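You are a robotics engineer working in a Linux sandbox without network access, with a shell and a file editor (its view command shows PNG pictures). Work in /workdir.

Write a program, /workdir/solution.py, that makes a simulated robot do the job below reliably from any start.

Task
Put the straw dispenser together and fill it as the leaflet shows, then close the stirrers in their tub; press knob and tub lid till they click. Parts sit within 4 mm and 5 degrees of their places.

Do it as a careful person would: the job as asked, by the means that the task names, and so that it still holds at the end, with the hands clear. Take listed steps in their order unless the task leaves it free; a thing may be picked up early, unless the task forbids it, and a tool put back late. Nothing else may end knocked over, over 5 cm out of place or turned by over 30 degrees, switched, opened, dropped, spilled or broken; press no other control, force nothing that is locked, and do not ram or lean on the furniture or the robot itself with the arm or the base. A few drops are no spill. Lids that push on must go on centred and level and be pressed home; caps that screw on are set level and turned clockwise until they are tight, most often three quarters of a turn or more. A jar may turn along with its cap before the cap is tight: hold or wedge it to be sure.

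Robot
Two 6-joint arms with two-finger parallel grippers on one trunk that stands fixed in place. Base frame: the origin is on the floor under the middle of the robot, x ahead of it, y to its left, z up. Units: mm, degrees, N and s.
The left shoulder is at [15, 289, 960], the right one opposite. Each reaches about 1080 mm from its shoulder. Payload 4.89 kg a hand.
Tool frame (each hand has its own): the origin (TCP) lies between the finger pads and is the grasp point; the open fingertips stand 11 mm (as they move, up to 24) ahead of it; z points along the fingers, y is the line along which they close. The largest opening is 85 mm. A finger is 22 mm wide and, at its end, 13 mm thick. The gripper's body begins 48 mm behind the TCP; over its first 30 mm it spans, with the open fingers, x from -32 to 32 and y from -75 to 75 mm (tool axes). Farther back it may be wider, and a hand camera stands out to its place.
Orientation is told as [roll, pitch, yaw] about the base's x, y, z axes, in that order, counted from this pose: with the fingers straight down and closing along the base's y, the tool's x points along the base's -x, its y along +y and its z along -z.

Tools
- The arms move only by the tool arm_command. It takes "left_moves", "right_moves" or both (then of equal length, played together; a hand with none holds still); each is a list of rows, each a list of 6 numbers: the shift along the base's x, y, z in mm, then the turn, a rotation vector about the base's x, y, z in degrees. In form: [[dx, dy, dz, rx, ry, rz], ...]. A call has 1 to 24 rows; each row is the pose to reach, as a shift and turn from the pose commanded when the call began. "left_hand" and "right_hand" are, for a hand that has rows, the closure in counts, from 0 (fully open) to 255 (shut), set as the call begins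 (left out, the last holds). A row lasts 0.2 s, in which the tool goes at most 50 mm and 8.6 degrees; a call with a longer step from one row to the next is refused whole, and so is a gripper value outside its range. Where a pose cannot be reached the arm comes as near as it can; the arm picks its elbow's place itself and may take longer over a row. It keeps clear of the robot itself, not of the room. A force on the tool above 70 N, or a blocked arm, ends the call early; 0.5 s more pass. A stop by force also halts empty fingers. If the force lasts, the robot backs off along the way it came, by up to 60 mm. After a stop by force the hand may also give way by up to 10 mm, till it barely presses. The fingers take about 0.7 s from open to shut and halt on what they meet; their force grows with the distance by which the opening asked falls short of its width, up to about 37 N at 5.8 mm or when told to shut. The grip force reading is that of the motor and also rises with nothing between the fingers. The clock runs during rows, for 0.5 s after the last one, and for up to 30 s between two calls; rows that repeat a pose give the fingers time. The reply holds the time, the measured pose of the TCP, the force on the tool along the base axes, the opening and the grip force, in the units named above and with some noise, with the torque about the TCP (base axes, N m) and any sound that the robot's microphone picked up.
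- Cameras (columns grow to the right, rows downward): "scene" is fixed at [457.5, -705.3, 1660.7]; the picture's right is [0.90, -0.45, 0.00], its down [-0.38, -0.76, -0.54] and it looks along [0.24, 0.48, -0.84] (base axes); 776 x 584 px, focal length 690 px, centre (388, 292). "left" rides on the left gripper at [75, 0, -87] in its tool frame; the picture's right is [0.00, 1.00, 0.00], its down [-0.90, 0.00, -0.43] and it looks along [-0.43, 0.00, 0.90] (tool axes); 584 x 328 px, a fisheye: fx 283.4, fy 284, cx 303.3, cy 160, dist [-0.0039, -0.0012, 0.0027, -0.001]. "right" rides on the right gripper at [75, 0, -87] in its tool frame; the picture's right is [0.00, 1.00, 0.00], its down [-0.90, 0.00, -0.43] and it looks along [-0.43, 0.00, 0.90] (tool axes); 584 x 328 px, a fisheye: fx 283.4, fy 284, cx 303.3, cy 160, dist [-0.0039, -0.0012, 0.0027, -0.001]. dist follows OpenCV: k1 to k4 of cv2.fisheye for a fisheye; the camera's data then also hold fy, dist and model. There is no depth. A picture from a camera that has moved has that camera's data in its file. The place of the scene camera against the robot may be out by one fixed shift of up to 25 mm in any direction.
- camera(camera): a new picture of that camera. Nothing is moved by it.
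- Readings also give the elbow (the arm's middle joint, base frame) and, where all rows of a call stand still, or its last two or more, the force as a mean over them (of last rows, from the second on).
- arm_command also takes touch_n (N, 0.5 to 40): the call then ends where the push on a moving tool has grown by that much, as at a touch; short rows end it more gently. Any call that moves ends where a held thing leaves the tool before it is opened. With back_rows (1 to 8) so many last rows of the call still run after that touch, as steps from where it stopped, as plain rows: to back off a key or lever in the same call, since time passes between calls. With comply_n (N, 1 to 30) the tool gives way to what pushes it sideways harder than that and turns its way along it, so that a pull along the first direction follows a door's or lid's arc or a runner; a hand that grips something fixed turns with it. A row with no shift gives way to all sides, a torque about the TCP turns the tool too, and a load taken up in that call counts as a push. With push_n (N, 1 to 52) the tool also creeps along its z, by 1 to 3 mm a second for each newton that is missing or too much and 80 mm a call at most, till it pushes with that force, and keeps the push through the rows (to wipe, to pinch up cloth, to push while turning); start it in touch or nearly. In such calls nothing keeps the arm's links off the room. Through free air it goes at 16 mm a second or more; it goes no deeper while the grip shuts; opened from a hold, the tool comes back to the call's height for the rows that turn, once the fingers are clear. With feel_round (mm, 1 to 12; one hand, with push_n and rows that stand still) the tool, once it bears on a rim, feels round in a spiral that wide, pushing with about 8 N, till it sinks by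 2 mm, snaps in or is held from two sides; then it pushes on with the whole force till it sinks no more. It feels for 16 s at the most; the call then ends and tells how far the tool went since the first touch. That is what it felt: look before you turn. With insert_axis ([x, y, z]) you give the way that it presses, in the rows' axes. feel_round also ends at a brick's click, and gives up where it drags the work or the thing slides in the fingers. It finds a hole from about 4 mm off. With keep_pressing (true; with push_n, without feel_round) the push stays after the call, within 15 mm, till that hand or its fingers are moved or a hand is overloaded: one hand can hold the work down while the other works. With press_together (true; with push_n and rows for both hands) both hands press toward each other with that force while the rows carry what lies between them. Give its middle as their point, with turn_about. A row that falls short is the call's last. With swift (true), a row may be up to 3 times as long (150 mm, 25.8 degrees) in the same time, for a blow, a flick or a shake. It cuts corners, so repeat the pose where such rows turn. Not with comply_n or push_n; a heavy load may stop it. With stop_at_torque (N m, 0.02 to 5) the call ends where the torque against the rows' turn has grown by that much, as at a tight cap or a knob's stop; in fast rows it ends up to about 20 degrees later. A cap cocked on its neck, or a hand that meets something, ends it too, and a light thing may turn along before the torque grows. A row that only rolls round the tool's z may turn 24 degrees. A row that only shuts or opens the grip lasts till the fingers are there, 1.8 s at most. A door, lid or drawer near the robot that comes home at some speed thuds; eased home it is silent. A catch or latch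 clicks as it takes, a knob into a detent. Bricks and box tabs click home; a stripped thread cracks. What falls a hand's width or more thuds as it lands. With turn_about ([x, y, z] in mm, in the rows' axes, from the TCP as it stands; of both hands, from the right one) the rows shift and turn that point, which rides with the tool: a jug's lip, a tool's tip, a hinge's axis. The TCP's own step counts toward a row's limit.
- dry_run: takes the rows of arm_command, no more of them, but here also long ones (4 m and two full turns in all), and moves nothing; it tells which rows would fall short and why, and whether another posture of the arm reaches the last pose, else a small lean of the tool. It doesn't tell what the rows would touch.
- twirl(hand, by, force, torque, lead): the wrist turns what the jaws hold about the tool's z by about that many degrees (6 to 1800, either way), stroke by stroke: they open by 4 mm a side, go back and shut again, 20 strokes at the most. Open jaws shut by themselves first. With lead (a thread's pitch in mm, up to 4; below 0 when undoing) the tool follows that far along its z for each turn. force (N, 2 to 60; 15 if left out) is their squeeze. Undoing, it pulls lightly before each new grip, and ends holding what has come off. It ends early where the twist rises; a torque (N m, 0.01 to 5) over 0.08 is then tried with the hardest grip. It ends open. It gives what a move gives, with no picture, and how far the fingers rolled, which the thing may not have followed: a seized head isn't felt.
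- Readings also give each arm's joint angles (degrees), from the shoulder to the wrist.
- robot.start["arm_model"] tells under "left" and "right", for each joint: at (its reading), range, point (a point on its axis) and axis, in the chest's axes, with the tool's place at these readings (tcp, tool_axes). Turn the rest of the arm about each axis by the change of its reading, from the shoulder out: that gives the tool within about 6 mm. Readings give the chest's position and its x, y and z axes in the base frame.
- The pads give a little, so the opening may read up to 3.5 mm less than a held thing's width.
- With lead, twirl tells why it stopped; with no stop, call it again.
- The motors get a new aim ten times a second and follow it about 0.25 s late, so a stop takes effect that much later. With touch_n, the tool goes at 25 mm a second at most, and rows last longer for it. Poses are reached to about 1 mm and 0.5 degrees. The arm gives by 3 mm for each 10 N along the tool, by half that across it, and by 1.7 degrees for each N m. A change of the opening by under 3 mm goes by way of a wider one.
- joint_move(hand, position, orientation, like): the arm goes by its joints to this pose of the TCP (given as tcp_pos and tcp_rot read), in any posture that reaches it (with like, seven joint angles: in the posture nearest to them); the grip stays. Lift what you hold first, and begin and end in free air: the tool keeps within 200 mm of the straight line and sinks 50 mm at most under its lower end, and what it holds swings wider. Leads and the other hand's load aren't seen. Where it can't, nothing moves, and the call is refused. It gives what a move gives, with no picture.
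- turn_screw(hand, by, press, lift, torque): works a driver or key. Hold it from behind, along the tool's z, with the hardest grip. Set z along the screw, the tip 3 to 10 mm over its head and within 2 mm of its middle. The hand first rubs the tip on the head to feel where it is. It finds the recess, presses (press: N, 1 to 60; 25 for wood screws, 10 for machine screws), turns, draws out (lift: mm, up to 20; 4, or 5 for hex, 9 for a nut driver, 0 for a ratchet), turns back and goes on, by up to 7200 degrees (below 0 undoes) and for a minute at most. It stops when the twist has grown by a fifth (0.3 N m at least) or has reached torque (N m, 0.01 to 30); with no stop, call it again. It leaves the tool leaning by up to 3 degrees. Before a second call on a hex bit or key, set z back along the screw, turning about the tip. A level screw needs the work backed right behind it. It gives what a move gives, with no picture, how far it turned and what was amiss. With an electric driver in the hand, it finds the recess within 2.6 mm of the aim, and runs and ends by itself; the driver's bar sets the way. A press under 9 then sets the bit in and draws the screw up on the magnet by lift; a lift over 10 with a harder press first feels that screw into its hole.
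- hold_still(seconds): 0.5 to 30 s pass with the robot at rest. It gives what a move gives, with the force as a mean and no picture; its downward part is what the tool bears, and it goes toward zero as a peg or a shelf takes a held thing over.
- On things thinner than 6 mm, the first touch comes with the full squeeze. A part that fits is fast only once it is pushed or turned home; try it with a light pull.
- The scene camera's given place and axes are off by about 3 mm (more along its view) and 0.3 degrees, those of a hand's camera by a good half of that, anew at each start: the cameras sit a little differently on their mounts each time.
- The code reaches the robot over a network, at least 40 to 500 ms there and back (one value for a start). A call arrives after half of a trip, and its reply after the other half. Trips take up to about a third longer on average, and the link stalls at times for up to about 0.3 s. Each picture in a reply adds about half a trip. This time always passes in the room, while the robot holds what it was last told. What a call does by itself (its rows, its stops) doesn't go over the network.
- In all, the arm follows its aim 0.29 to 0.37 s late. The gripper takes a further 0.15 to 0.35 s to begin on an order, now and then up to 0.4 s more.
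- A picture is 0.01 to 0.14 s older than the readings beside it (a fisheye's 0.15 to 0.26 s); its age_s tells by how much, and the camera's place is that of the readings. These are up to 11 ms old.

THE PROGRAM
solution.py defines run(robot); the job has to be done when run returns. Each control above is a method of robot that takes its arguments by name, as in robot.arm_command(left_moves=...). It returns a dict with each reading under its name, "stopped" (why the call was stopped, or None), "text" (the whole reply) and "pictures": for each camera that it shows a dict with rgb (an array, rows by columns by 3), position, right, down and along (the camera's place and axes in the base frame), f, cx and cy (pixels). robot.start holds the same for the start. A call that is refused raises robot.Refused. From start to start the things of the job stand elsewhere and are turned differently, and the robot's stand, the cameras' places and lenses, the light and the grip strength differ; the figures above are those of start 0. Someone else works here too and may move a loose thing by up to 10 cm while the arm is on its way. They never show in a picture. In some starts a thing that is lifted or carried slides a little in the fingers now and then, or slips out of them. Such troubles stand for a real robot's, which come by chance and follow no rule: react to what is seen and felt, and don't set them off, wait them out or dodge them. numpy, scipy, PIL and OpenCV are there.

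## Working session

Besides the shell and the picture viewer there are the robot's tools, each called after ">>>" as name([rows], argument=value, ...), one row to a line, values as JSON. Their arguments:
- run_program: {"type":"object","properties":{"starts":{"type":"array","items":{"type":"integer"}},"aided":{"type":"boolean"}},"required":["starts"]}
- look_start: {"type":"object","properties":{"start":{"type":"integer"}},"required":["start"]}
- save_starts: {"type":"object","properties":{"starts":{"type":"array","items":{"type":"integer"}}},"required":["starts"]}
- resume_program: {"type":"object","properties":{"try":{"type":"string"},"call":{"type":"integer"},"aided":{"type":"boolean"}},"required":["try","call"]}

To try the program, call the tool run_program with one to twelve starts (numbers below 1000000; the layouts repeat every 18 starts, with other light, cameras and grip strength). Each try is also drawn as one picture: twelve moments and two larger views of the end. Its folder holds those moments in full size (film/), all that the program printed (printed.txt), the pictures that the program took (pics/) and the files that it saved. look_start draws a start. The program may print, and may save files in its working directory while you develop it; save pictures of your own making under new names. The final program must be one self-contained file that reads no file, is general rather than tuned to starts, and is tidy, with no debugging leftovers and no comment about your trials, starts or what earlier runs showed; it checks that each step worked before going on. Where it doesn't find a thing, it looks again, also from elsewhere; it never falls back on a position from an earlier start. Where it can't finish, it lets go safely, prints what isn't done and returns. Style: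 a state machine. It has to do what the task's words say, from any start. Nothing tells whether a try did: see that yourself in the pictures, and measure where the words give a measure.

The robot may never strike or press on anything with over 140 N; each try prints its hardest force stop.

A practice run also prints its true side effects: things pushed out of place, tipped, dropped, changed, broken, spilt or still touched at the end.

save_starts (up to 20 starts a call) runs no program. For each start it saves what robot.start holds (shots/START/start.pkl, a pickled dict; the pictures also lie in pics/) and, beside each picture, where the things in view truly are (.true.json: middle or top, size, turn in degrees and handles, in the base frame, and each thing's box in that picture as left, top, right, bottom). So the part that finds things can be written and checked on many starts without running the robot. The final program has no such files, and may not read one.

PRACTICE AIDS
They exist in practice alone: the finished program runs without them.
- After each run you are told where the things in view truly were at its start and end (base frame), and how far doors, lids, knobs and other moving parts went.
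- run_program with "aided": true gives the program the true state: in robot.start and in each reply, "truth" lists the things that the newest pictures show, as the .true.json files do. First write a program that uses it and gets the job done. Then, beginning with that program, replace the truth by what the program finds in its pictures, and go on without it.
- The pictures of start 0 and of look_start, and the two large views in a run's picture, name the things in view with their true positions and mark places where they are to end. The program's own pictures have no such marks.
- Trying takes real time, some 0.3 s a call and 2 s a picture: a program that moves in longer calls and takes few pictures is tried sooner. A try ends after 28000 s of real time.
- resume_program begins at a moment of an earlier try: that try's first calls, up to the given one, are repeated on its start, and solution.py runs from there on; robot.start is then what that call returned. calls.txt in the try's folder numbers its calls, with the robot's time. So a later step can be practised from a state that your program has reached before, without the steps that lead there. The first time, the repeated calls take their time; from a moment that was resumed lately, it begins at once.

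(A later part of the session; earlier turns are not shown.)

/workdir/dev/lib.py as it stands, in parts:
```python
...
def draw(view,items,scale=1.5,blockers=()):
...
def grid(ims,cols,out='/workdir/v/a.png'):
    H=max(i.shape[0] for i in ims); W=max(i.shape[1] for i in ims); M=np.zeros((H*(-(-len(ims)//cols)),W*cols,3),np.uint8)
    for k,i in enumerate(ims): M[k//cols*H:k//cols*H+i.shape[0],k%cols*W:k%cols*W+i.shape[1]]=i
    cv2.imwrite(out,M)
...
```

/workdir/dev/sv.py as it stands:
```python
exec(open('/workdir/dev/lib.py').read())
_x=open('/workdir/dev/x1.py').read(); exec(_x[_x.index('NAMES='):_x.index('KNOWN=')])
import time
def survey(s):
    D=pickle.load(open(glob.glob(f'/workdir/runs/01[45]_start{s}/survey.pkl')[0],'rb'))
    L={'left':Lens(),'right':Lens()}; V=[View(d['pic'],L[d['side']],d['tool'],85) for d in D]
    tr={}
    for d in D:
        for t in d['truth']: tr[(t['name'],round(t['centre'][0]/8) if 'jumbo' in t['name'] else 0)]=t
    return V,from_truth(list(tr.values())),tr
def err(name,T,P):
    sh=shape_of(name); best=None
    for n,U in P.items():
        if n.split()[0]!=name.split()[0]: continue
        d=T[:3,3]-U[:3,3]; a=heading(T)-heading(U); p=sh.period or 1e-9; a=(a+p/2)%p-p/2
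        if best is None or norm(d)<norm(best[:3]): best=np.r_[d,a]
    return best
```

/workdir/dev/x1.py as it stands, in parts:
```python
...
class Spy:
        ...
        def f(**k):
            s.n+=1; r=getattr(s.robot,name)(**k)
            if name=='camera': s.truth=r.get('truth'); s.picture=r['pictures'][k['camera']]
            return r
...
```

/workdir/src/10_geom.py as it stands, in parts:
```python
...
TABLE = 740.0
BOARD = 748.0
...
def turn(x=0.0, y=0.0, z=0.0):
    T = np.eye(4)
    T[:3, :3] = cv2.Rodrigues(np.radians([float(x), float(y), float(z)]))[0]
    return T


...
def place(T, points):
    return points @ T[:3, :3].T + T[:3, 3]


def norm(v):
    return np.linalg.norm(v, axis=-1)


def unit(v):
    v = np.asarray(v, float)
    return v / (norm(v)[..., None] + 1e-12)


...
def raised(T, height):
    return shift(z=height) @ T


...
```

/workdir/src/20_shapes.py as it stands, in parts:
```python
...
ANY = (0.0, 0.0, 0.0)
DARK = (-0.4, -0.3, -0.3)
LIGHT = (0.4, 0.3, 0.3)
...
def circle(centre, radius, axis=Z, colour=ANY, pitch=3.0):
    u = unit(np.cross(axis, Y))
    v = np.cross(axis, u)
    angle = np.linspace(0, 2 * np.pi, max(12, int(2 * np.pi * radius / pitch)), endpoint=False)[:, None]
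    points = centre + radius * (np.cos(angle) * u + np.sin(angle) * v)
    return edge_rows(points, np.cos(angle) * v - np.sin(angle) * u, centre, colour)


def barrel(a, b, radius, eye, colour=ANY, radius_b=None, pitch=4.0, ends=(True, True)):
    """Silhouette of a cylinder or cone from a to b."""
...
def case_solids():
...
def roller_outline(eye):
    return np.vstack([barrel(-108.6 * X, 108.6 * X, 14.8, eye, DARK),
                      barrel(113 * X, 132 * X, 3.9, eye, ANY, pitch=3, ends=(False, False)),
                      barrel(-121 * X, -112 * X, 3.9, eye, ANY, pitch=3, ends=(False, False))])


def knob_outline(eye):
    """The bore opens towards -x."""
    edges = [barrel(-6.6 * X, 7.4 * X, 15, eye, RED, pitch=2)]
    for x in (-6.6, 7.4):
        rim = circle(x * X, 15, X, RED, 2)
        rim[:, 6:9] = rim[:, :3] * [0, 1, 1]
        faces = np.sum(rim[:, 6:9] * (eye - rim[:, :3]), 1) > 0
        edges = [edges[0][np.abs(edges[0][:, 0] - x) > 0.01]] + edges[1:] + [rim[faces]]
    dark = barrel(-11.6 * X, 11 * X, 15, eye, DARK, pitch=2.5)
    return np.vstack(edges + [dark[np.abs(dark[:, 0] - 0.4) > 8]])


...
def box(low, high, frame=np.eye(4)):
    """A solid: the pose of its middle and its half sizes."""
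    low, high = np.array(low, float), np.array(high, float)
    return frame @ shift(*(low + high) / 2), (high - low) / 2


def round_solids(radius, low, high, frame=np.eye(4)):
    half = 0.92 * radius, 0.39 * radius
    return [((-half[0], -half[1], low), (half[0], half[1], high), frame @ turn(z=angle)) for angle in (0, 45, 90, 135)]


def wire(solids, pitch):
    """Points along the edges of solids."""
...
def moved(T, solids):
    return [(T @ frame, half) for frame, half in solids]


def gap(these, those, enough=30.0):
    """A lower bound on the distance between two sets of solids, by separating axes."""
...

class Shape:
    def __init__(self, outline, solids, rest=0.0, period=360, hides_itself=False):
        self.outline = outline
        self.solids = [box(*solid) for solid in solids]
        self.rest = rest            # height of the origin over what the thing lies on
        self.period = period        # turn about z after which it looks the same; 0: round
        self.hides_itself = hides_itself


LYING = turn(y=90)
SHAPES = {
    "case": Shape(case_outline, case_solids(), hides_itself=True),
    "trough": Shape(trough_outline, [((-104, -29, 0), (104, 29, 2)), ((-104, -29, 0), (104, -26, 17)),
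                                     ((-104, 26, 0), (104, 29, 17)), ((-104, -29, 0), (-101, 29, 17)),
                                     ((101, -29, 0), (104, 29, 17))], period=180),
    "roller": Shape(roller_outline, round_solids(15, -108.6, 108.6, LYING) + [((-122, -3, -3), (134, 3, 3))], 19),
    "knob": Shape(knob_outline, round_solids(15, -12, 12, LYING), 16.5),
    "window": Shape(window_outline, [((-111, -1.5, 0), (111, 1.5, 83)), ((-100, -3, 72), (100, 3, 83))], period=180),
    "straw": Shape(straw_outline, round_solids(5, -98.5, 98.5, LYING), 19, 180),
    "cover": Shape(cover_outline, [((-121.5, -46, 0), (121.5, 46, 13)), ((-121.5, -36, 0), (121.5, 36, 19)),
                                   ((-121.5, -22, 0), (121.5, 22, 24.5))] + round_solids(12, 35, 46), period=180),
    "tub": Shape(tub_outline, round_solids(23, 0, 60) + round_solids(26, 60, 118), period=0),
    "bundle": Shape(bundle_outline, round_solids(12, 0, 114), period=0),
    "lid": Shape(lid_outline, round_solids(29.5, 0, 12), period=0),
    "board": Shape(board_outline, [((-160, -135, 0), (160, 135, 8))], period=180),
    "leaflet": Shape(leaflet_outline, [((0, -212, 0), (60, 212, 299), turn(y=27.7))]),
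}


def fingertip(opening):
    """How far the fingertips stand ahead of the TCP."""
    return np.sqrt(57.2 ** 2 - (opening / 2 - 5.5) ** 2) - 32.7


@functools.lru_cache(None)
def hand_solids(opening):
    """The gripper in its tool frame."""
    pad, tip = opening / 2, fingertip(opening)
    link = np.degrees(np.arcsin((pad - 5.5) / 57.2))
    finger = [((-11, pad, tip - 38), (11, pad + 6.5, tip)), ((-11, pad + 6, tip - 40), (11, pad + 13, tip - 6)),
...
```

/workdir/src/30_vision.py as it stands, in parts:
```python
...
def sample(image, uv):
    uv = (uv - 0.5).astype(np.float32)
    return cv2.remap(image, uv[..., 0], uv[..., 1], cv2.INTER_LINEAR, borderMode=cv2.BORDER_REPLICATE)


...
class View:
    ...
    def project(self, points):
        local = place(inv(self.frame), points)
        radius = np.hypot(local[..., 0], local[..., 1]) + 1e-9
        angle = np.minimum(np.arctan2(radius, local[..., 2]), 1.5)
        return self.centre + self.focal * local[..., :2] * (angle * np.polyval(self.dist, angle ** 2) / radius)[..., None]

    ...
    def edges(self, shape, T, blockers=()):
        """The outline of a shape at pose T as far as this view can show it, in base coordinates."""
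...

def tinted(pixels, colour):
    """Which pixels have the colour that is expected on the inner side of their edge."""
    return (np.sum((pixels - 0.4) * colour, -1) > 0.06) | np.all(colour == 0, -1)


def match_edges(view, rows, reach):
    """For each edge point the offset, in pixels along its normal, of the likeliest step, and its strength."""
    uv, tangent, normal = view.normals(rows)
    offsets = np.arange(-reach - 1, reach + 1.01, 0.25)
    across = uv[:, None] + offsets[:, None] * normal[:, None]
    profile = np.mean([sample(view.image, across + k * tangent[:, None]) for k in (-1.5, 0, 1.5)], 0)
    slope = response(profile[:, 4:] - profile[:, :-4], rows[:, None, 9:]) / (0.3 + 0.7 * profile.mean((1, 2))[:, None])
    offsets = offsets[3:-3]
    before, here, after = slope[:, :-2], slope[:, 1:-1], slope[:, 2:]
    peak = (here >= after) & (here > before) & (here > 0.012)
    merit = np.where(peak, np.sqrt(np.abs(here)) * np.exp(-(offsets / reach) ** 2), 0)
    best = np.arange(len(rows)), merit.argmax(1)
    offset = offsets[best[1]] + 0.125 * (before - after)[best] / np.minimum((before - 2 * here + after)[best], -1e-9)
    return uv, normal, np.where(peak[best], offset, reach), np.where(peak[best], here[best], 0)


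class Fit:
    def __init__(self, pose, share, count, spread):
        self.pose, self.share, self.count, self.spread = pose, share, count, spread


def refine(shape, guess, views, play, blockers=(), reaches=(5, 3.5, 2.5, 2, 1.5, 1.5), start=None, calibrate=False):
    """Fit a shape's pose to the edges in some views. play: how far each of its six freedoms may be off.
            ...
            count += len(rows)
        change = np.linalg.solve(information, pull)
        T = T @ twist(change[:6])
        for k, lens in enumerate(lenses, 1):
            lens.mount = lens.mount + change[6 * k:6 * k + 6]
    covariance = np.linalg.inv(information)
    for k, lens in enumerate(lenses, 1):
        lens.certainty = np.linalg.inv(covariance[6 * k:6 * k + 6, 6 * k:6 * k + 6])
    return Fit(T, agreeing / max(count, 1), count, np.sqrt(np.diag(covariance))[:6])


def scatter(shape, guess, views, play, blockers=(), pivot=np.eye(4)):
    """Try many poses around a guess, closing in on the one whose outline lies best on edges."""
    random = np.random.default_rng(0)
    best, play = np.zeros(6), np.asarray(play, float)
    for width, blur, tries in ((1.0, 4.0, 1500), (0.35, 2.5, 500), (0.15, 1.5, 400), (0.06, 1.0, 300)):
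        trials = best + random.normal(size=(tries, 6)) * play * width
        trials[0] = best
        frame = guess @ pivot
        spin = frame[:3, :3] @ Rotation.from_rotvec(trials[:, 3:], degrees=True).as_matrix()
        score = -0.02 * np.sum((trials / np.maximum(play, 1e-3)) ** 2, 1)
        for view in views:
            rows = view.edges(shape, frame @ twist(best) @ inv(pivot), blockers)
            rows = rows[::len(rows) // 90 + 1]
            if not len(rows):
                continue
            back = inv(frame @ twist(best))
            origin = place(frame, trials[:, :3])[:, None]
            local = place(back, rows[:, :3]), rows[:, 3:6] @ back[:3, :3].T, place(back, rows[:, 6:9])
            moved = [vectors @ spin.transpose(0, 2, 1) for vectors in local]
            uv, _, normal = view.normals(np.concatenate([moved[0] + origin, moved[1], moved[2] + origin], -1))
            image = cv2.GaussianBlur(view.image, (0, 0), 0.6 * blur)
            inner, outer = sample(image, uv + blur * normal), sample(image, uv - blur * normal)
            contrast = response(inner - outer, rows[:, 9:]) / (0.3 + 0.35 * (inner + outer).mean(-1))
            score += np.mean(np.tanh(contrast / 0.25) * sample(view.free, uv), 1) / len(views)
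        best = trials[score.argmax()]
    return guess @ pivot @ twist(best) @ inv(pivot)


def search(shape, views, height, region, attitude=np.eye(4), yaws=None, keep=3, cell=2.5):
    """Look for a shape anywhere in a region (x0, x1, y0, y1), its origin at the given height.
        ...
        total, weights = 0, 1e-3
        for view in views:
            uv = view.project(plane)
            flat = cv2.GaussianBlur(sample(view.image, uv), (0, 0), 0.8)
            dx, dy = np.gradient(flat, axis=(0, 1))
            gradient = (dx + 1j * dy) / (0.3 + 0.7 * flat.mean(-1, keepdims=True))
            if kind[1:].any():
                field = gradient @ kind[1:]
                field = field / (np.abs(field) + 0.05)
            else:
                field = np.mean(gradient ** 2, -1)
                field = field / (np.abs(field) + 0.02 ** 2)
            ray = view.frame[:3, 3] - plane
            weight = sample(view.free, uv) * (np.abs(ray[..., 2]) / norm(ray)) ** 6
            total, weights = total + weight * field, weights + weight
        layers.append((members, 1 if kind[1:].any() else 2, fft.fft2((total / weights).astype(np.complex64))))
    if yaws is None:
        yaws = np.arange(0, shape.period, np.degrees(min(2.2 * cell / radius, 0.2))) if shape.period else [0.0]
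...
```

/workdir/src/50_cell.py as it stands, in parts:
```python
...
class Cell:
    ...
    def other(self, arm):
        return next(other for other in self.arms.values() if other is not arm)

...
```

View /workdir/v/a.png

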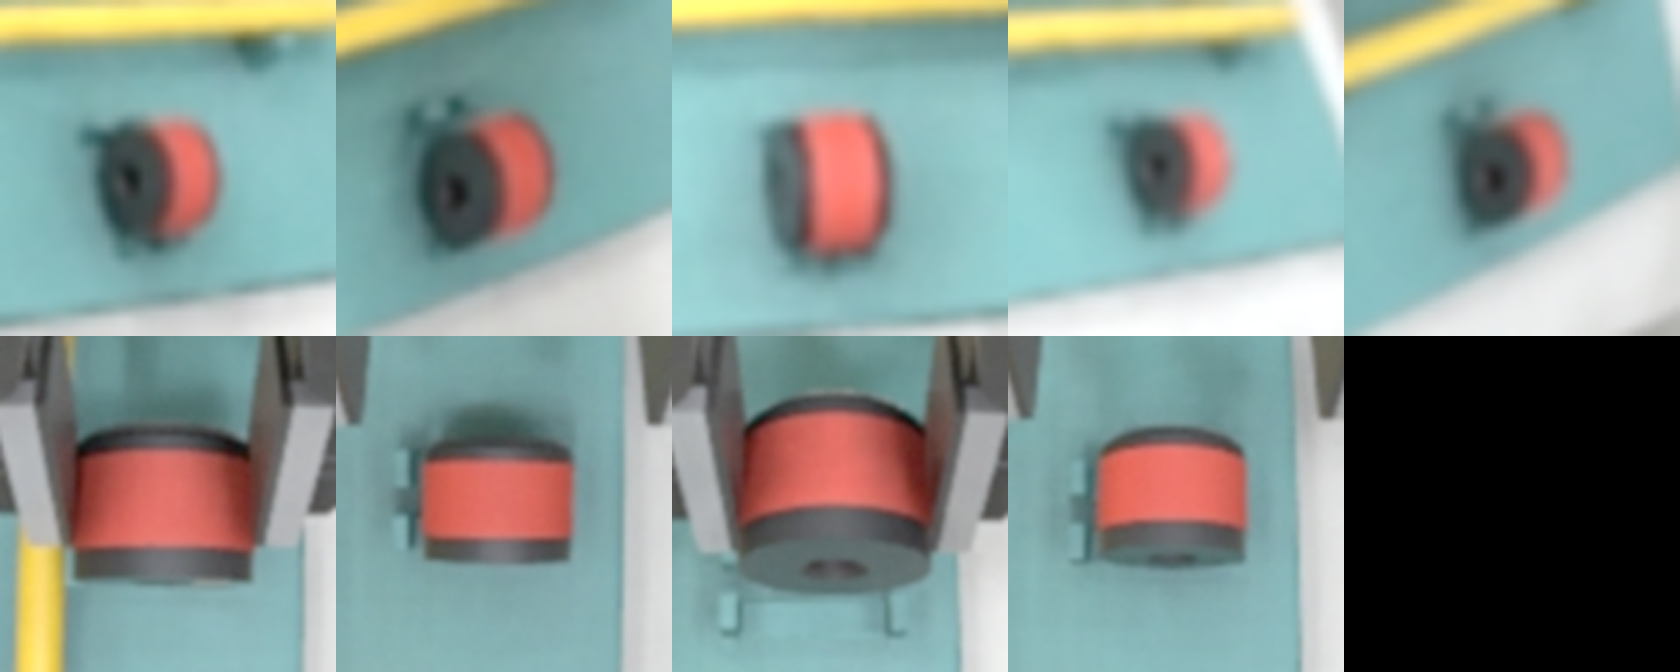

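```bash
cd /workdir; python3 - <<'E'
p='src/20_shapes.py'; s=open(p).read()
s=s.replace("DARK = (-0.4, -0.3, -0.3)","DARK = (-0.15, -0.65, -0.2)")
s=s.replace("barrel(-108.6 * X, 108.6 * X, 14.8, eye, DARK)","barrel(-108 * X, 108 * X, 14.8, eye, DARK)").replace("round_solids(15, -108.6, 108.6, LYING)","round_solids(15, -108, 108, LYING)")
s=s.replace('''    dark = barrel(-11.6 * X, 11 * X, 15, eye, DARK, pitch=2.5)
''','''    if unit(eye + 11.6 * X)[0] < -0.3:
        edges.append(circle(-11.6 * X, 4.6, X, DARK, 1.5))
    dark = barrel(-11.6 * X, 11 * X, 15, eye, DARK, pitch=2.5)
''')
a=s.index('class Shape:'); b=s.index('def fingertip')
s=s[:a]+'''class Shape:
    """levels: heights at which its origin may rest. play: how far a first sighting may be off in each freedom.
    period: the turn about z after which it is the same (0: round). two_ended: it looks much the same turned about."""

    def __init__(self, outline, solids, levels, play, period=360, two_ended=False, hides_itself=False):
        self.outline, self.solids = outline, [box(*solid) for solid in solids]
        self.levels, self.play = levels, np.array(play, float)
        self.period, self.two_ended, self.hides_itself = period, two_ended, hides_itself
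        self.corners = wire(self.solids, 500)
        self.middle = (self.corners.min(0) + self.corners.max(0)) / 2
        self.radius = norm(self.corners[:, :2]).max()


LYING = turn(y=90)
FLAT = (4, 4, 0.2, 0.05, 0.05, 2)
SHAPES = {
    "case": Shape(case_outline, case_solids(), [TABLE], FLAT, hides_itself=True),
    "trough": Shape(trough_outline, [((-104, -29, 0), (104, 29, 2)), ((-104, -29, 0), (104, -26, 17)),
                                     ((-104, 26, 0), (104, 29, 17)), ((-104, -29, 0), (-101, 29, 17)),
                                     ((101, -29, 0), (104, 29, 17))], [TABLE + 5], (4, 4, 3, 4, 4, 3), 180),
    "roller": Shape(roller_outline, round_solids(15, -108, 108, LYING) + [((-122, -3, -3), (134, 3, 3))],
                    [BOARD + 19, BOARD + 11], (4, 4, 2, 0, 1, 3), two_ended=True),
    "knob": Shape(knob_outline, round_solids(15, -12, 12, LYING), [BOARD + 16.5, TABLE + 15], (4, 4, 1, 0, 1, 10),
                  two_ended=True),
    "window": Shape(window_outline, [((-111, -1.5, 0), (111, 1.5, 83)), ((-100, -3, 72), (100, 3, 83))],
                    [BOARD + 1], (4, 4, 1.5, 0.3, 0.3, 3), 180),
    "straw": Shape(straw_outline, round_solids(5, -98.5, 98.5, LYING), [BOARD + 19, BOARD + 1], (4, 4, 3, 0, 1, 3), 180),
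    "cover": Shape(cover_outline, [((-121.5, -46, 0), (121.5, 46, 13)), ((-121.5, -36, 0), (121.5, 36, 19)),
                                   ((-121.5, -22, 0), (121.5, 22, 24.5))] + round_solids(12, 35, 46),
                   [TABLE + 6], (4, 4, 3, 4, 4, 4), 180),
    "tub": Shape(tub_outline, round_solids(23, 0, 60) + round_solids(26, 60, 118), [BOARD], (4, 4, 2, 0.5, 0.5, 0), 0),
    "bundle": Shape(bundle_outline, round_solids(12, 0, 114), [BOARD + 1], (4, 4, 1.5, 0.5, 0.5, 0), 0),
    "lid": Shape(lid_outline, round_solids(29.5, 0, 12), [TABLE + 6], (4, 4, 3, 8, 8, 0), 0),
    "board": Shape(board_outline, [((-160, -135, 0), (160, 135, 8))], [TABLE], FLAT, 180),
    "leaflet": Shape(leaflet_outline, [((0, -212, 0), (60, 212, 299), turn(y=27.7))], [TABLE], FLAT),
}


'''+s[b:]
open(p,'w').write(s)

p='src/30_vision.py'; s=open(p).read()
s=s.replace('''                field = field / (np.abs(field) + 0.05)
''','''                field *= cv2.dilate(tinted(flat, kind[1:]).astype(np.uint8), np.ones((5, 5))) / (np.abs(field) + 0.05)
''')
s=s.replace('''        self.pose, self.share, self.count, self.spread = pose, share, count, spread
''','''        self.pose, self.share, self.count, self.spread = pose, share, count, spread
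        self.merit = (share - 0.4) * count
''')
s=s.replace("agreeing / max(count, 1), count","agreeing / (count + 3), count")
s+='''

def find(shape, views, region, blockers=(), keep=4, yaws=None):
    """Fits of a shape at different places in a region, the most convincing first."""
    fits = []
    for level in shape.levels:
        for _, T in search(shape, views, level, region, yaws=yaws, keep=keep, cell=2.5 if shape.radius < 150 else 4):
            ways = [T, T @ turn(z=180)] if shape.two_ended else [T]
            fits.append(max((refine(shape, U, views, shape.play, blockers, (8, 5, 3.5, 2.5, 2, 2)) for U in ways),
                            key=lambda fit: fit.merit))
    distinct = []
    for fit in sorted(fits, key=lambda fit: -fit.share):
        if all(gap(moved(fit.pose, shape.solids), moved(other.pose, shape.solids)) > -3 for other in distinct):
            distinct.append(fit)
    return distinct
'''
open(p,'w').write(s)
E
cat > dev/t2.py <<'E'
exec(open('/workdir/dev/sv.py').read())
names=sys.argv[1].split(',')
for s in map(int,sys.argv[2:]):
    V,P,tr=survey(s)
    for name in names:
        t=time.time(); sh=SHAPES[name]
        b=P['board 1' if name in('trough','roller','knob','straw') else 'board 2'][:3,3]
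        reg=(b[0]-230,b[0]+290,b[1]-220,b[1]+220); n=4 if name=='straw' else 1
        if name=='board': reg=(450,1000,-650,550); n=2
        F=find(sh,V,reg,moved(P['case'],SHAPES['case'].solids),keep=n+3)
        o=['%.2f %s'%(f.share,err(name,f.pose,P).round(0).astype(int)) for f in F[:n]]
        print(s,name,' '.join(o),'next %.2f'%(F[n].share if len(F)>n else 0),round(time.time()-t,1),flush=True)
E
export OMP_NUM_THREADS=1; N=board,trough,roller,knob,window,straw; (python3 dev/t2.py $N 18 19 20 21 22 23 24 25 26 > /tmp/a.txt &  python3 dev/t2.py $N 27 28 29 30 31 32 33 34 35 > /tmp/b.txt; wait); cat /tmp/a.txt /tmp/b.txt | sort -k2,2 -s | tr -s ' '
```

```text
18 board 0.78 [-3 2 0 0] 0.72 [-1 0 1 0] next 0.00 1.7
19 board 0.83 [0 1 0 0] 0.56 [1 2 1 0] next 0.00 2.3
20 board 0.85 [0 1 0 0] 0.57 [ 3 -3 0 -1] next 0.00 1.7
21 board 0.83 [-1 0 0 0] 0.75 [1 1 0 0] next 0.00 2.3
22 board 0.85 [-2 -2 0 0] 0.57 [-3 1 -1 0] next 0.00 2.7
23 board 0.89 [ 0 -1 0 0] 0.56 [ 0 -1 0 0] next 0.00 3.5
24 board 0.85 [-1 0 0 0] 0.75 [-3 0 0 0] next 0.00 2.6
25 board 0.85 [ 1 -1 0 0] 0.57 [-1 0 0 0] next 0.00 2.7
26 board 0.80 [-2 2 0 0] 0.77 [-2 1 0 0] next 0.00 1.9
27 board 0.90 [-1 2 0 0] 0.71 [-1 0 0 0] next 0.00 2.5
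28 board 0.81 [2 0 0 0] 0.68 [ 2 -2 1 0] next 0.00 2.2
29 board 0.81 [-2 0 0 0] 0.59 [0 0 0 0] next 0.00 1.5
30 board 0.90 [0 0 0 0] 0.60 [1 3 0 0] next 0.00 2.3
31 board 0.84 [ 1 -1 0 0] 0.61 [-147 0 0 0] next 0.00 3.8
32 board 0.81 [-1 0 0 0] 0.68 [-1 0 0 0] next 0.00 3.0
33 board 0.89 [-2 1 0 0] 0.57 [-149 1 0 0] next 0.00 2.5
34 board 0.86 [ 1 -1 0 0] 0.79 [0 2 1 0] next 0.00 2.0
35 board 0.90 [0 2 0 0] 0.65 [-2 3 0 0] next 0.00 2.6
18 knob 0.79 [-4 3 -1 0] next 0.38 9.8
19 knob 0.74 [ 2 0 -2 0] next 0.32 6.6
20 knob 0.76 [0 1 0 0] next 0.36 6.3
21 knob 0.75 [-1 0 -2 0] next 0.32 10.8
22 knob 0.76 [-1 -3 -3 0] next 0.39 10.0
23 knob 0.83 [0 0 1 0] next 0.35 10.1
24 knob 0.80 [ 0 -1 -2 -2] next 0.35 7.7
25 knob 0.82 [ 1 -1 -1 -1] next 0.42 6.4
26 knob 0.80 [-2 2 -1 0] next 0.36 6.9
27 knob 0.83 [-1 2 -2 0] next 0.35 10.9
28 knob 0.82 [ 2 -1 1 0] next 0.31 7.4
29 knob 0.81 [-1 0 -2 -1] next 0.33 5.3
30 knob 0.82 [ 0 0 -2 -1] next 0.34 7.4
31 knob 0.78 [ 1 -1 -2 0] next 0.34 10.1
32 knob 0.82 [ 0 1 0 -1] next 0.35 11.6
33 knob 0.91 [-2 1 -1 0] next 0.42 6.7
34 knob 0.74 [0 1 0 0] next 0.38 7.3
35 knob 0.79 [ 0 1 -2 -1] next 0.32 6.5
18 roller 0.63 [-5 2 0 -1] next 0.47 13.7
19 roller 0.66 [ 1 0 -2 -180] next 0.56 10.7
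20 roller 0.72 [-4 0 2 2] next 0.54 7.7
21 roller 0.72 [ 0 -1 -2 0] next 0.40 14.7
22 roller 0.83 [-1 -3 -4 0] next 0.62 15.9
23 roller 0.78 [ 0 -1 0 0] next 0.50 15.5
24 roller 0.78 [-1 0 -1 1] next 0.59 11.6
25 roller 0.81 [ 2 -1 -3 0] next 0.66 8.9
26 roller 0.81 [-1 1 -5 0] next 0.50 9.9
27 roller 0.85 [ 0 2 -2 0] next 0.53 13.3
28 roller 0.70 [1 0 0 0] next 0.42 8.6
29 roller 0.69 [-2 0 -3 0] next 0.53 7.1
30 roller 0.82 [0 0 0 1] next 0.49 12.2
31 roller 0.78 [ 1 -1 -1 0] next 0.53 14.9
32 roller 0.77 [ -1 1 0 -180] next 0.43 15.6
33 roller 0.83 [-2 0 -1 0] next 0.52 12.1
34 roller 0.73 [-1 0 3 0] next 0.38 10.6
35 roller 0.75 [ 1 1 -5 0] next 0.55 10.4
18 straw 0.97 [-2 2 0 0] 0.97 [-3 3 0 1] 0.97 [-2 2 0 0] 0.96 [-2 2 0 0] next 0.00 6.9
19 straw 0.96 [-2 0 4 0] 0.95 [-1 0 3 1] 0.94 [-1 0 3 0] 0.93 [-1 0 4 0] next 0.00 3.7
20 straw 0.99 [1 1 1 0] 0.98 [1 0 1 0] 0.98 [1 0 1 0] 0.98 [1 0 0 0] next 0.00 8.1
21 straw 0.78 [-2 0 2 0] 0.76 [-2 0 1 0] 0.76 [-3 1 3 1] 0.72 [-2 0 0 0] next 0.00 8.1
22 straw 0.99 [-2 -3 -1 0] 0.99 [-2 -3 -1 0] 0.99 [-2 -2 0 0] 0.98 [-1 -3 -1 0] next 0.96 6.4
23 straw 0.99 [-1 0 2 0] 0.99 [-1 0 2 0] 0.99 [-1 0 2 0] 0.99 [-1 -1 2 0] next 0.00 6.3
24 straw 0.98 [0 0 0 1] 0.98 [ 0 -1 0 1] 0.98 [ 0 -1 0 1] 0.96 [ 0 -2 0 1] next 0.00 5.5
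25 straw 0.99 [1 0 0 0] 0.99 [ 1 -2 0 0] 0.98 [1 0 0 0] 0.96 [ 1 -1 0 0] next 0.00 4.9
26 straw 0.97 [-1 2 -2 0] 0.97 [-1 1 -3 0] 0.97 [-1 1 -1 0] 0.97 [-1 1 -2 0] next 0.00 5.4
27 straw 0.99 [ 0 2 -1 0] 0.99 [-1 1 -1 0] 0.99 [ 0 1 -1 0] 0.99 [ 0 1 -1 0] next 0.00 6.6
28 straw 0.97 [ 1 -1 3 1] 0.96 [ 1 -1 2 0] 0.96 [1 0 3 0] 0.91 [0 0 4 0] next 0.00 3.6
29 straw 0.73 [-1 0 -2 0] 0.70 [-1 0 -1 0] 0.68 [-1 0 -1 0] 0.68 [-1 0 -2 0] next 0.65 6.7
30 straw 0.99 [0 0 2 1] 0.99 [0 0 3 0] 0.98 [0 0 3 1] 0.98 [0 0 2 1] next 0.00 6.5
31 straw 0.99 [ 1 -1 1 0] 0.98 [ 1 -1 -1 0] 0.98 [ 1 -1 0 0] 0.98 [ 1 -1 1 0] next 0.97 6.1
32 straw 0.90 [-2 1 3 0] 0.86 [-2 0 2 0] 0.86 [-2 0 2 0] 0.79 [-2 0 2 0] next 0.00 7.6
33 straw 1.00 [-2 0 1 0] 0.99 [-2 0 0 0] 0.99 [-2 0 0 0] 0.99 [-2 0 1 0] next 0.95 3.9
34 straw 0.98 [-1 0 4 0] 0.98 [-1 0 4 0] 0.98 [-1 0 5 0] 0.97 [-1 0 5 0] next 0.00 5.9
35 straw 0.99 [ 0 1 -1 0] 0.99 [ 0 0 -2 0] 0.98 [ 0 0 -1 0] 0.97 [ 0 1 -1 0] next 0.00 5.1
18 trough 0.92 [-4 3 2 -1] next 0.47 1.3
19 trough 0.95 [-1 0 0 0] next 0.39 1.7
20 trough 0.89 [-1 1 2 0] next 0.44 1.2
21 trough 0.75 [-1 -1 -1 0] next 0.34 2.2
22 trough 0.95 [ 1 -4 -4 0] next 0.45 2.3
23 trough 0.86 [-1 0 1 0] next 0.42 2.5
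24 trough 0.98 [-2 0 -1 0] next 0.40 2.2
25 trough 0.99 [ 2 -2 -3 0] next 0.48 1.5
26 trough 0.96 [-2 2 -4 1] next 0.45 1.3
27 trough 0.90 [ 0 2 -1 -1] next 0.47 2.2
28 trough 0.96 [0 0 1 0] next 0.18 1.3
29 trough 0.95 [-1 1 -1 -1] next 0.52 1.2
30 trough 0.89 [1 0 0 0] next 0.43 1.5
31 trough 0.87 [ 1 -1 1 0] next 0.51 2.6
32 trough 0.91 [-2 0 2 0] next 0.30 2.1
33 trough 0.92 [-1 1 0 0] next 0.58 1.8
34 trough 0.78 [1 0 0 1] next 0.17 2.2
35 trough 0.90 [ 2 1 -4 1] next 0.38 1.3
18 window 0.61 [-1 -1 0 0] next 0.24 2.1
19 window 0.63 [1 3 1 0] next 0.21 1.2
20 window 0.61 [ 3 -4 -1 -1] next 0.20 2.5
21 window 0.68 [1 1 1 0] next 0.28 3.0
22 window 0.42 [-2 1 -1 0] next 0.23 2.0
23 window 0.22 [ 89 189 -2 -4] next 0.00 1.6
24 window 0.58 [-1 0 -2 0] next 0.18 2.2
25 window 0.27 [ 90 195 -1 0] next 0.14 1.3
26 window 0.59 [-1 1 0 0] next 0.30 1.4
27 window 0.60 [ 0 0 -1 0] next 0.24 2.1
28 window 0.67 [ 2 -2 1 0] next 0.26 1.2
29 window 0.47 [0 0 1 0] next 0.25 1.5
30 window 0.53 [ 0 27 1 0] next 0.28 1.6
31 window 0.27 [ 7 159 1 -90] next 0.00 2.2
32 window 0.23 [ -8 150 0 88] next 0.00 2.2
33 window 0.69 [-1 0 0 0] next 0.25 1.4
34 window 0.63 [0 2 2 0] next 0.29 2.3
35 window 0.60 [-1 2 0 0] next 0.26 1.4
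```

```bash
cd /workdir; python3 - <<'E'
exec(open('/workdir/dev/sv.py').read())
ims=[]
for s in (23,25,31,32):
    V,P,tr=survey(s)
    for k in (5,6,8,9):
        v=V[k]; W=P['window']; im=draw(v,[(SHAPES['window'],W)],2)
        uv=(np.array([584,328])-v.project(place(W,77*Z)))*2; uv=np.clip(uv.astype(int),[220,120],[584*2-220,328*2-120])
        ims.append(im[uv[1]-120:uv[1]+120,uv[0]-220:uv[0]+220])
        rows=v.edges(SHAPES['window'],W)
        if len(rows): print(s,k,np.median(sample(v.image,v.project(place(W,np.c_[np.linspace(-80,80,20),np.zeros(20),np.full(20,80)]))[None])[0],0),np.median(sample(v.image,v.project(place(P['board 2'],np.c_[np.linspace(-80,80,20),np.zeros(20)+60,np.full(20,8)]))[None])[0],0))
grid(ims,4)
E
```

```text
23 5 [0.28 0.34 0.35] [0.47 0.43 0.44]
23 6 [0.42 0.43 0.44] [0.48 0.73 0.74]
23 8 [0.34 0.36 0.39] [0.44 0.68 0.7 ]
23 9 [0.27 0.32 0.33] [0.49 0.79 0.8 ]
25 5 [0.42 0.44 0.46] [0.41 0.52 0.53]
25 6 [0.35 0.41 0.42] [0.46 0.72 0.74]
25 8 [0.31 0.38 0.4 ] [0.43 0.69 0.71]
25 9 [0.39 0.4  0.42] [0.44 0.71 0.73]
31 5 [0.3  0.32 0.33] [0.45 0.64 0.65]
31 6 [0.35 0.38 0.38] [0.46 0.71 0.72]
31 8 [0.3  0.33 0.34] [0.36 0.59 0.6 ]
31 9 [0.27 0.28 0.3 ] [0.42 0.62 0.63]
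32 5 [0.39 0.4  0.39] [0.51 0.62 0.61]
32 6 [0.5  0.52 0.52] [0.61 0.93 0.94]
32 8 [0.41 0.43 0.46] [0.5  0.78 0.79]
32 9 [0.24 0.27 0.28] [0.46 0.69 0.7 ]
```

View /workdir/v/a.png

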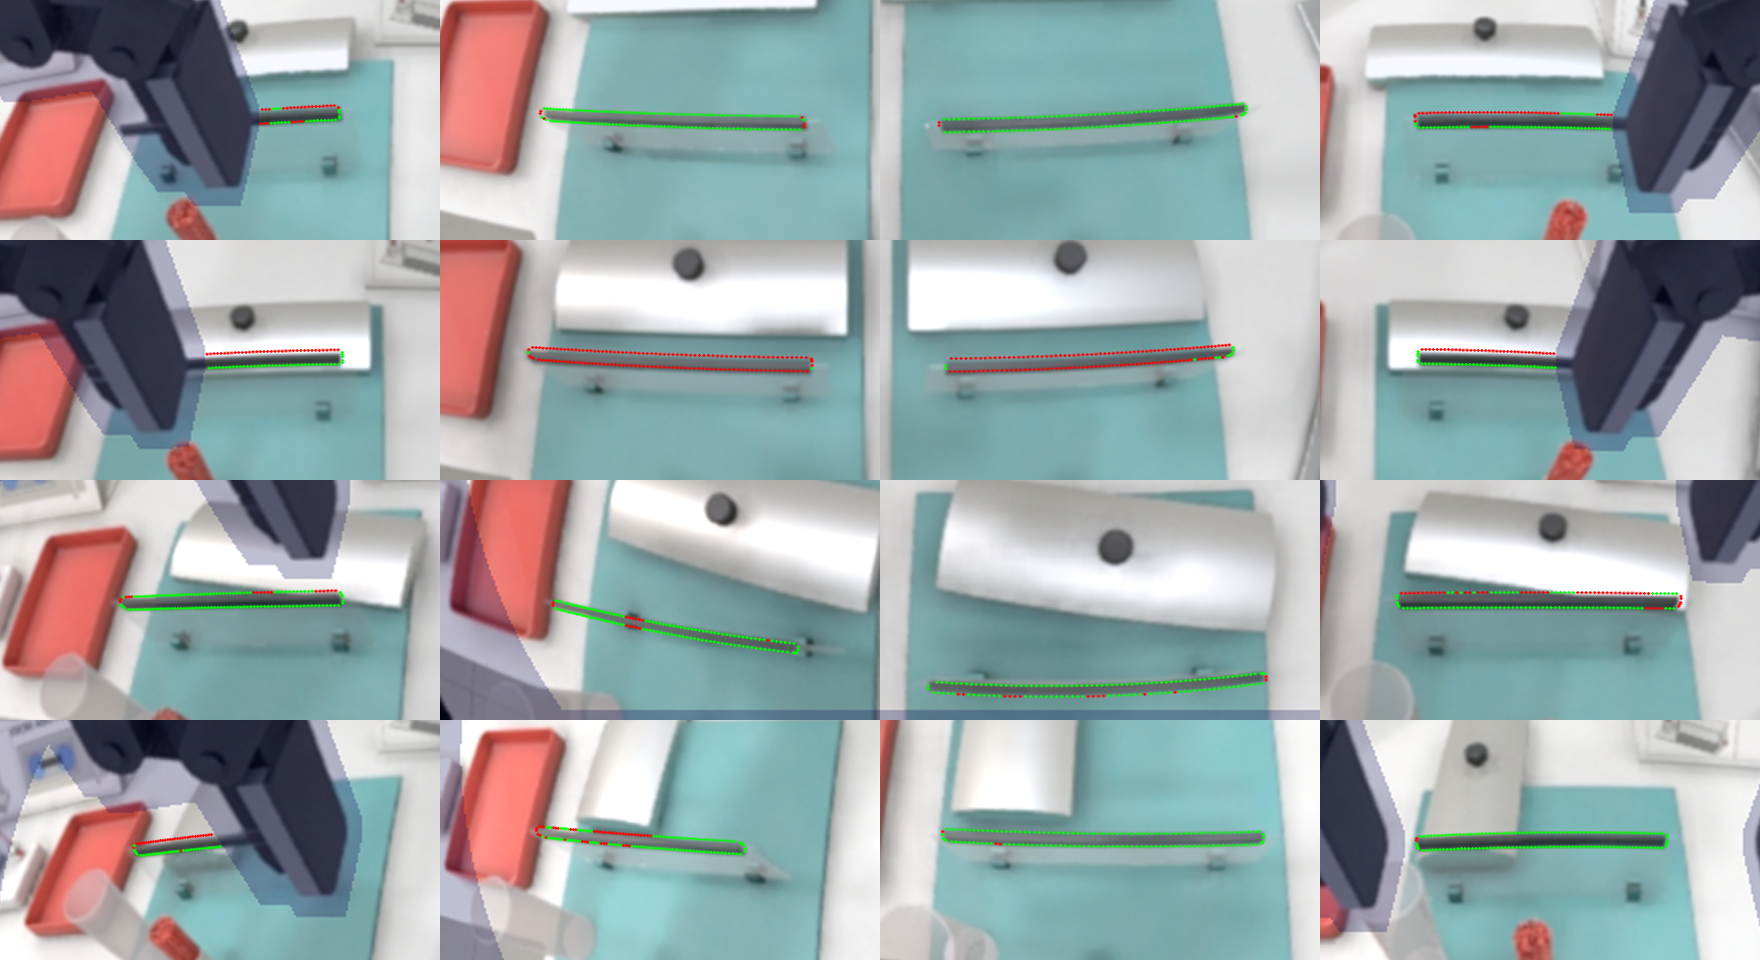

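```bash
cd /workdir; python3 - <<'E'
p='src/30_vision.py'; s=open(p).read()
a=s.index('def tinted'); b=s.index('def match_edges')
s=s[:a]+'''def tinted(pixels, colour):
    """How far (0 to 1) pixels have the colour that is expected on the inner side of their edge."""
    excess = np.where(colour.max(-1) < 0, 0.62 - pixels.max(-1), np.sum((pixels - 0.5) * colour, -1))
    return np.where(colour.any(-1), np.clip(excess / 0.14, 0, 1), 1)


'''+s[b:]
s=s.replace("cv2.dilate(tinted(flat, kind[1:]).astype(np.uint8), np.ones((5, 5)))","cv2.dilate(tinted(flat, kind[1:]), np.ones((5, 5)))")
a=s.index('def find(')
s=s[:a]+'''def find(shape, views, region, blockers=(), keep=4, yaws=None):
    """Fits of a shape at different places in a region, the most convincing first."""
    fits = []
    for level in shape.levels:
        for score, T in search(shape, views, level, region, yaws=yaws, keep=keep, cell=2.5 if shape.radius < 150 else 4):
            fit = refine_either_way(shape, T, views, blockers, (8, 5, 3.5, 2.5, 2, 2))
            fits.append((fit.share + 0.7 * score, fit))
    distinct = []
    for _, fit in sorted(fits, key=lambda pair: -pair[0]):
        level_with = (moved(raised(other.pose, fit.pose[2, 3] - other.pose[2, 3]), shape.solids) for other in distinct)
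        if all(gap(moved(fit.pose, shape.solids), solids) > 3 for solids in level_with):
            distinct.append(fit)
    return distinct
'''
s=s.replace('''def scatter(''','''def refine_either_way(shape, guess, views, blockers=(), reaches=(5, 3.5, 2.5, 2, 1.5, 1.5)):
    ways = [guess, guess @ turn(z=180)] if shape.two_ended else [guess]
    return max((refine(shape, T, views, shape.play, blockers, reaches) for T in ways), key=lambda fit: fit.merit)


def scatter(''')
open(p,'w').write(s)
E
export OMP_NUM_THREADS=1; N=board,trough,roller,knob,window,straw,cover,lid,bundle; (python3 dev/t2.py $N 18 19 20 21 22 23 24 25 26 > /tmp/a.txt &  python3 dev/t2.py $N 27 28 29 30 31 32 33 34 35 > /tmp/b.txt; wait); cat /tmp/a.txt /tmp/b.txt | python3 -c "
import sys,re,collections
import numpy as np
R=collections.defaultdict(list)
for l in sys.stdin:
    w=l.split(); f=re.findall(r'([\d.]+) \[([^\]]*)\]',l); nx=float(w[-2])
    for sh,e in f:
        e=np.array(e.split(),float); R[w[1]].append((float(sh),nx,np.abs(e[:3]).max(),abs(e[3]),float(w[-1])))
        if np.abs(e[:3]).max()>6 or abs(e[3])>3: print(l.strip())
for n,r in R.items():
    r=np.array(r); print(n,len(r),'share min %.2f med %.2f next max %.2f err max %.0f yaw %.0f t %.1f'%(r[:,0].min(),np.median(r[:,0]),r[:,1].max(),r[:,2].max(),r[:,3].max(),r[:,4].mean()))
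"
```

```text
19 roller 0.70 [   1    0   -2 -180] next 0.55 17.0
32 roller 0.81 [  -1    1    0 -180] next 0.46 11.4
board 36 share min 0.56 med 0.79 next max 0.00 err max 3 yaw 1 t 2.8
trough 18 share min 0.75 med 0.92 next max 0.81 err max 4 yaw 1 t 2.0
roller 18 share min 0.68 med 0.81 next max 0.65 err max 5 yaw 180 t 12.2
knob 18 share min 0.70 med 0.76 next max 0.56 err max 4 yaw 2 t 9.2
window 18 share min 0.83 med 0.92 next max 0.47 err max 3 yaw 1 t 2.1
straw 72 share min 0.68 med 0.98 next max 0.00 err max 5 yaw 1 t 5.9
cover 18 share min 0.81 med 0.91 next max 0.50 err max 4 yaw 1 t 3.8
lid 18 share min 0.90 med 0.98 next max 0.64 err max 4 yaw 0 t 1.2
bundle 18 share min 0.65 med 0.92 next max 0.31 err max 4 yaw 0 t 1.2
```

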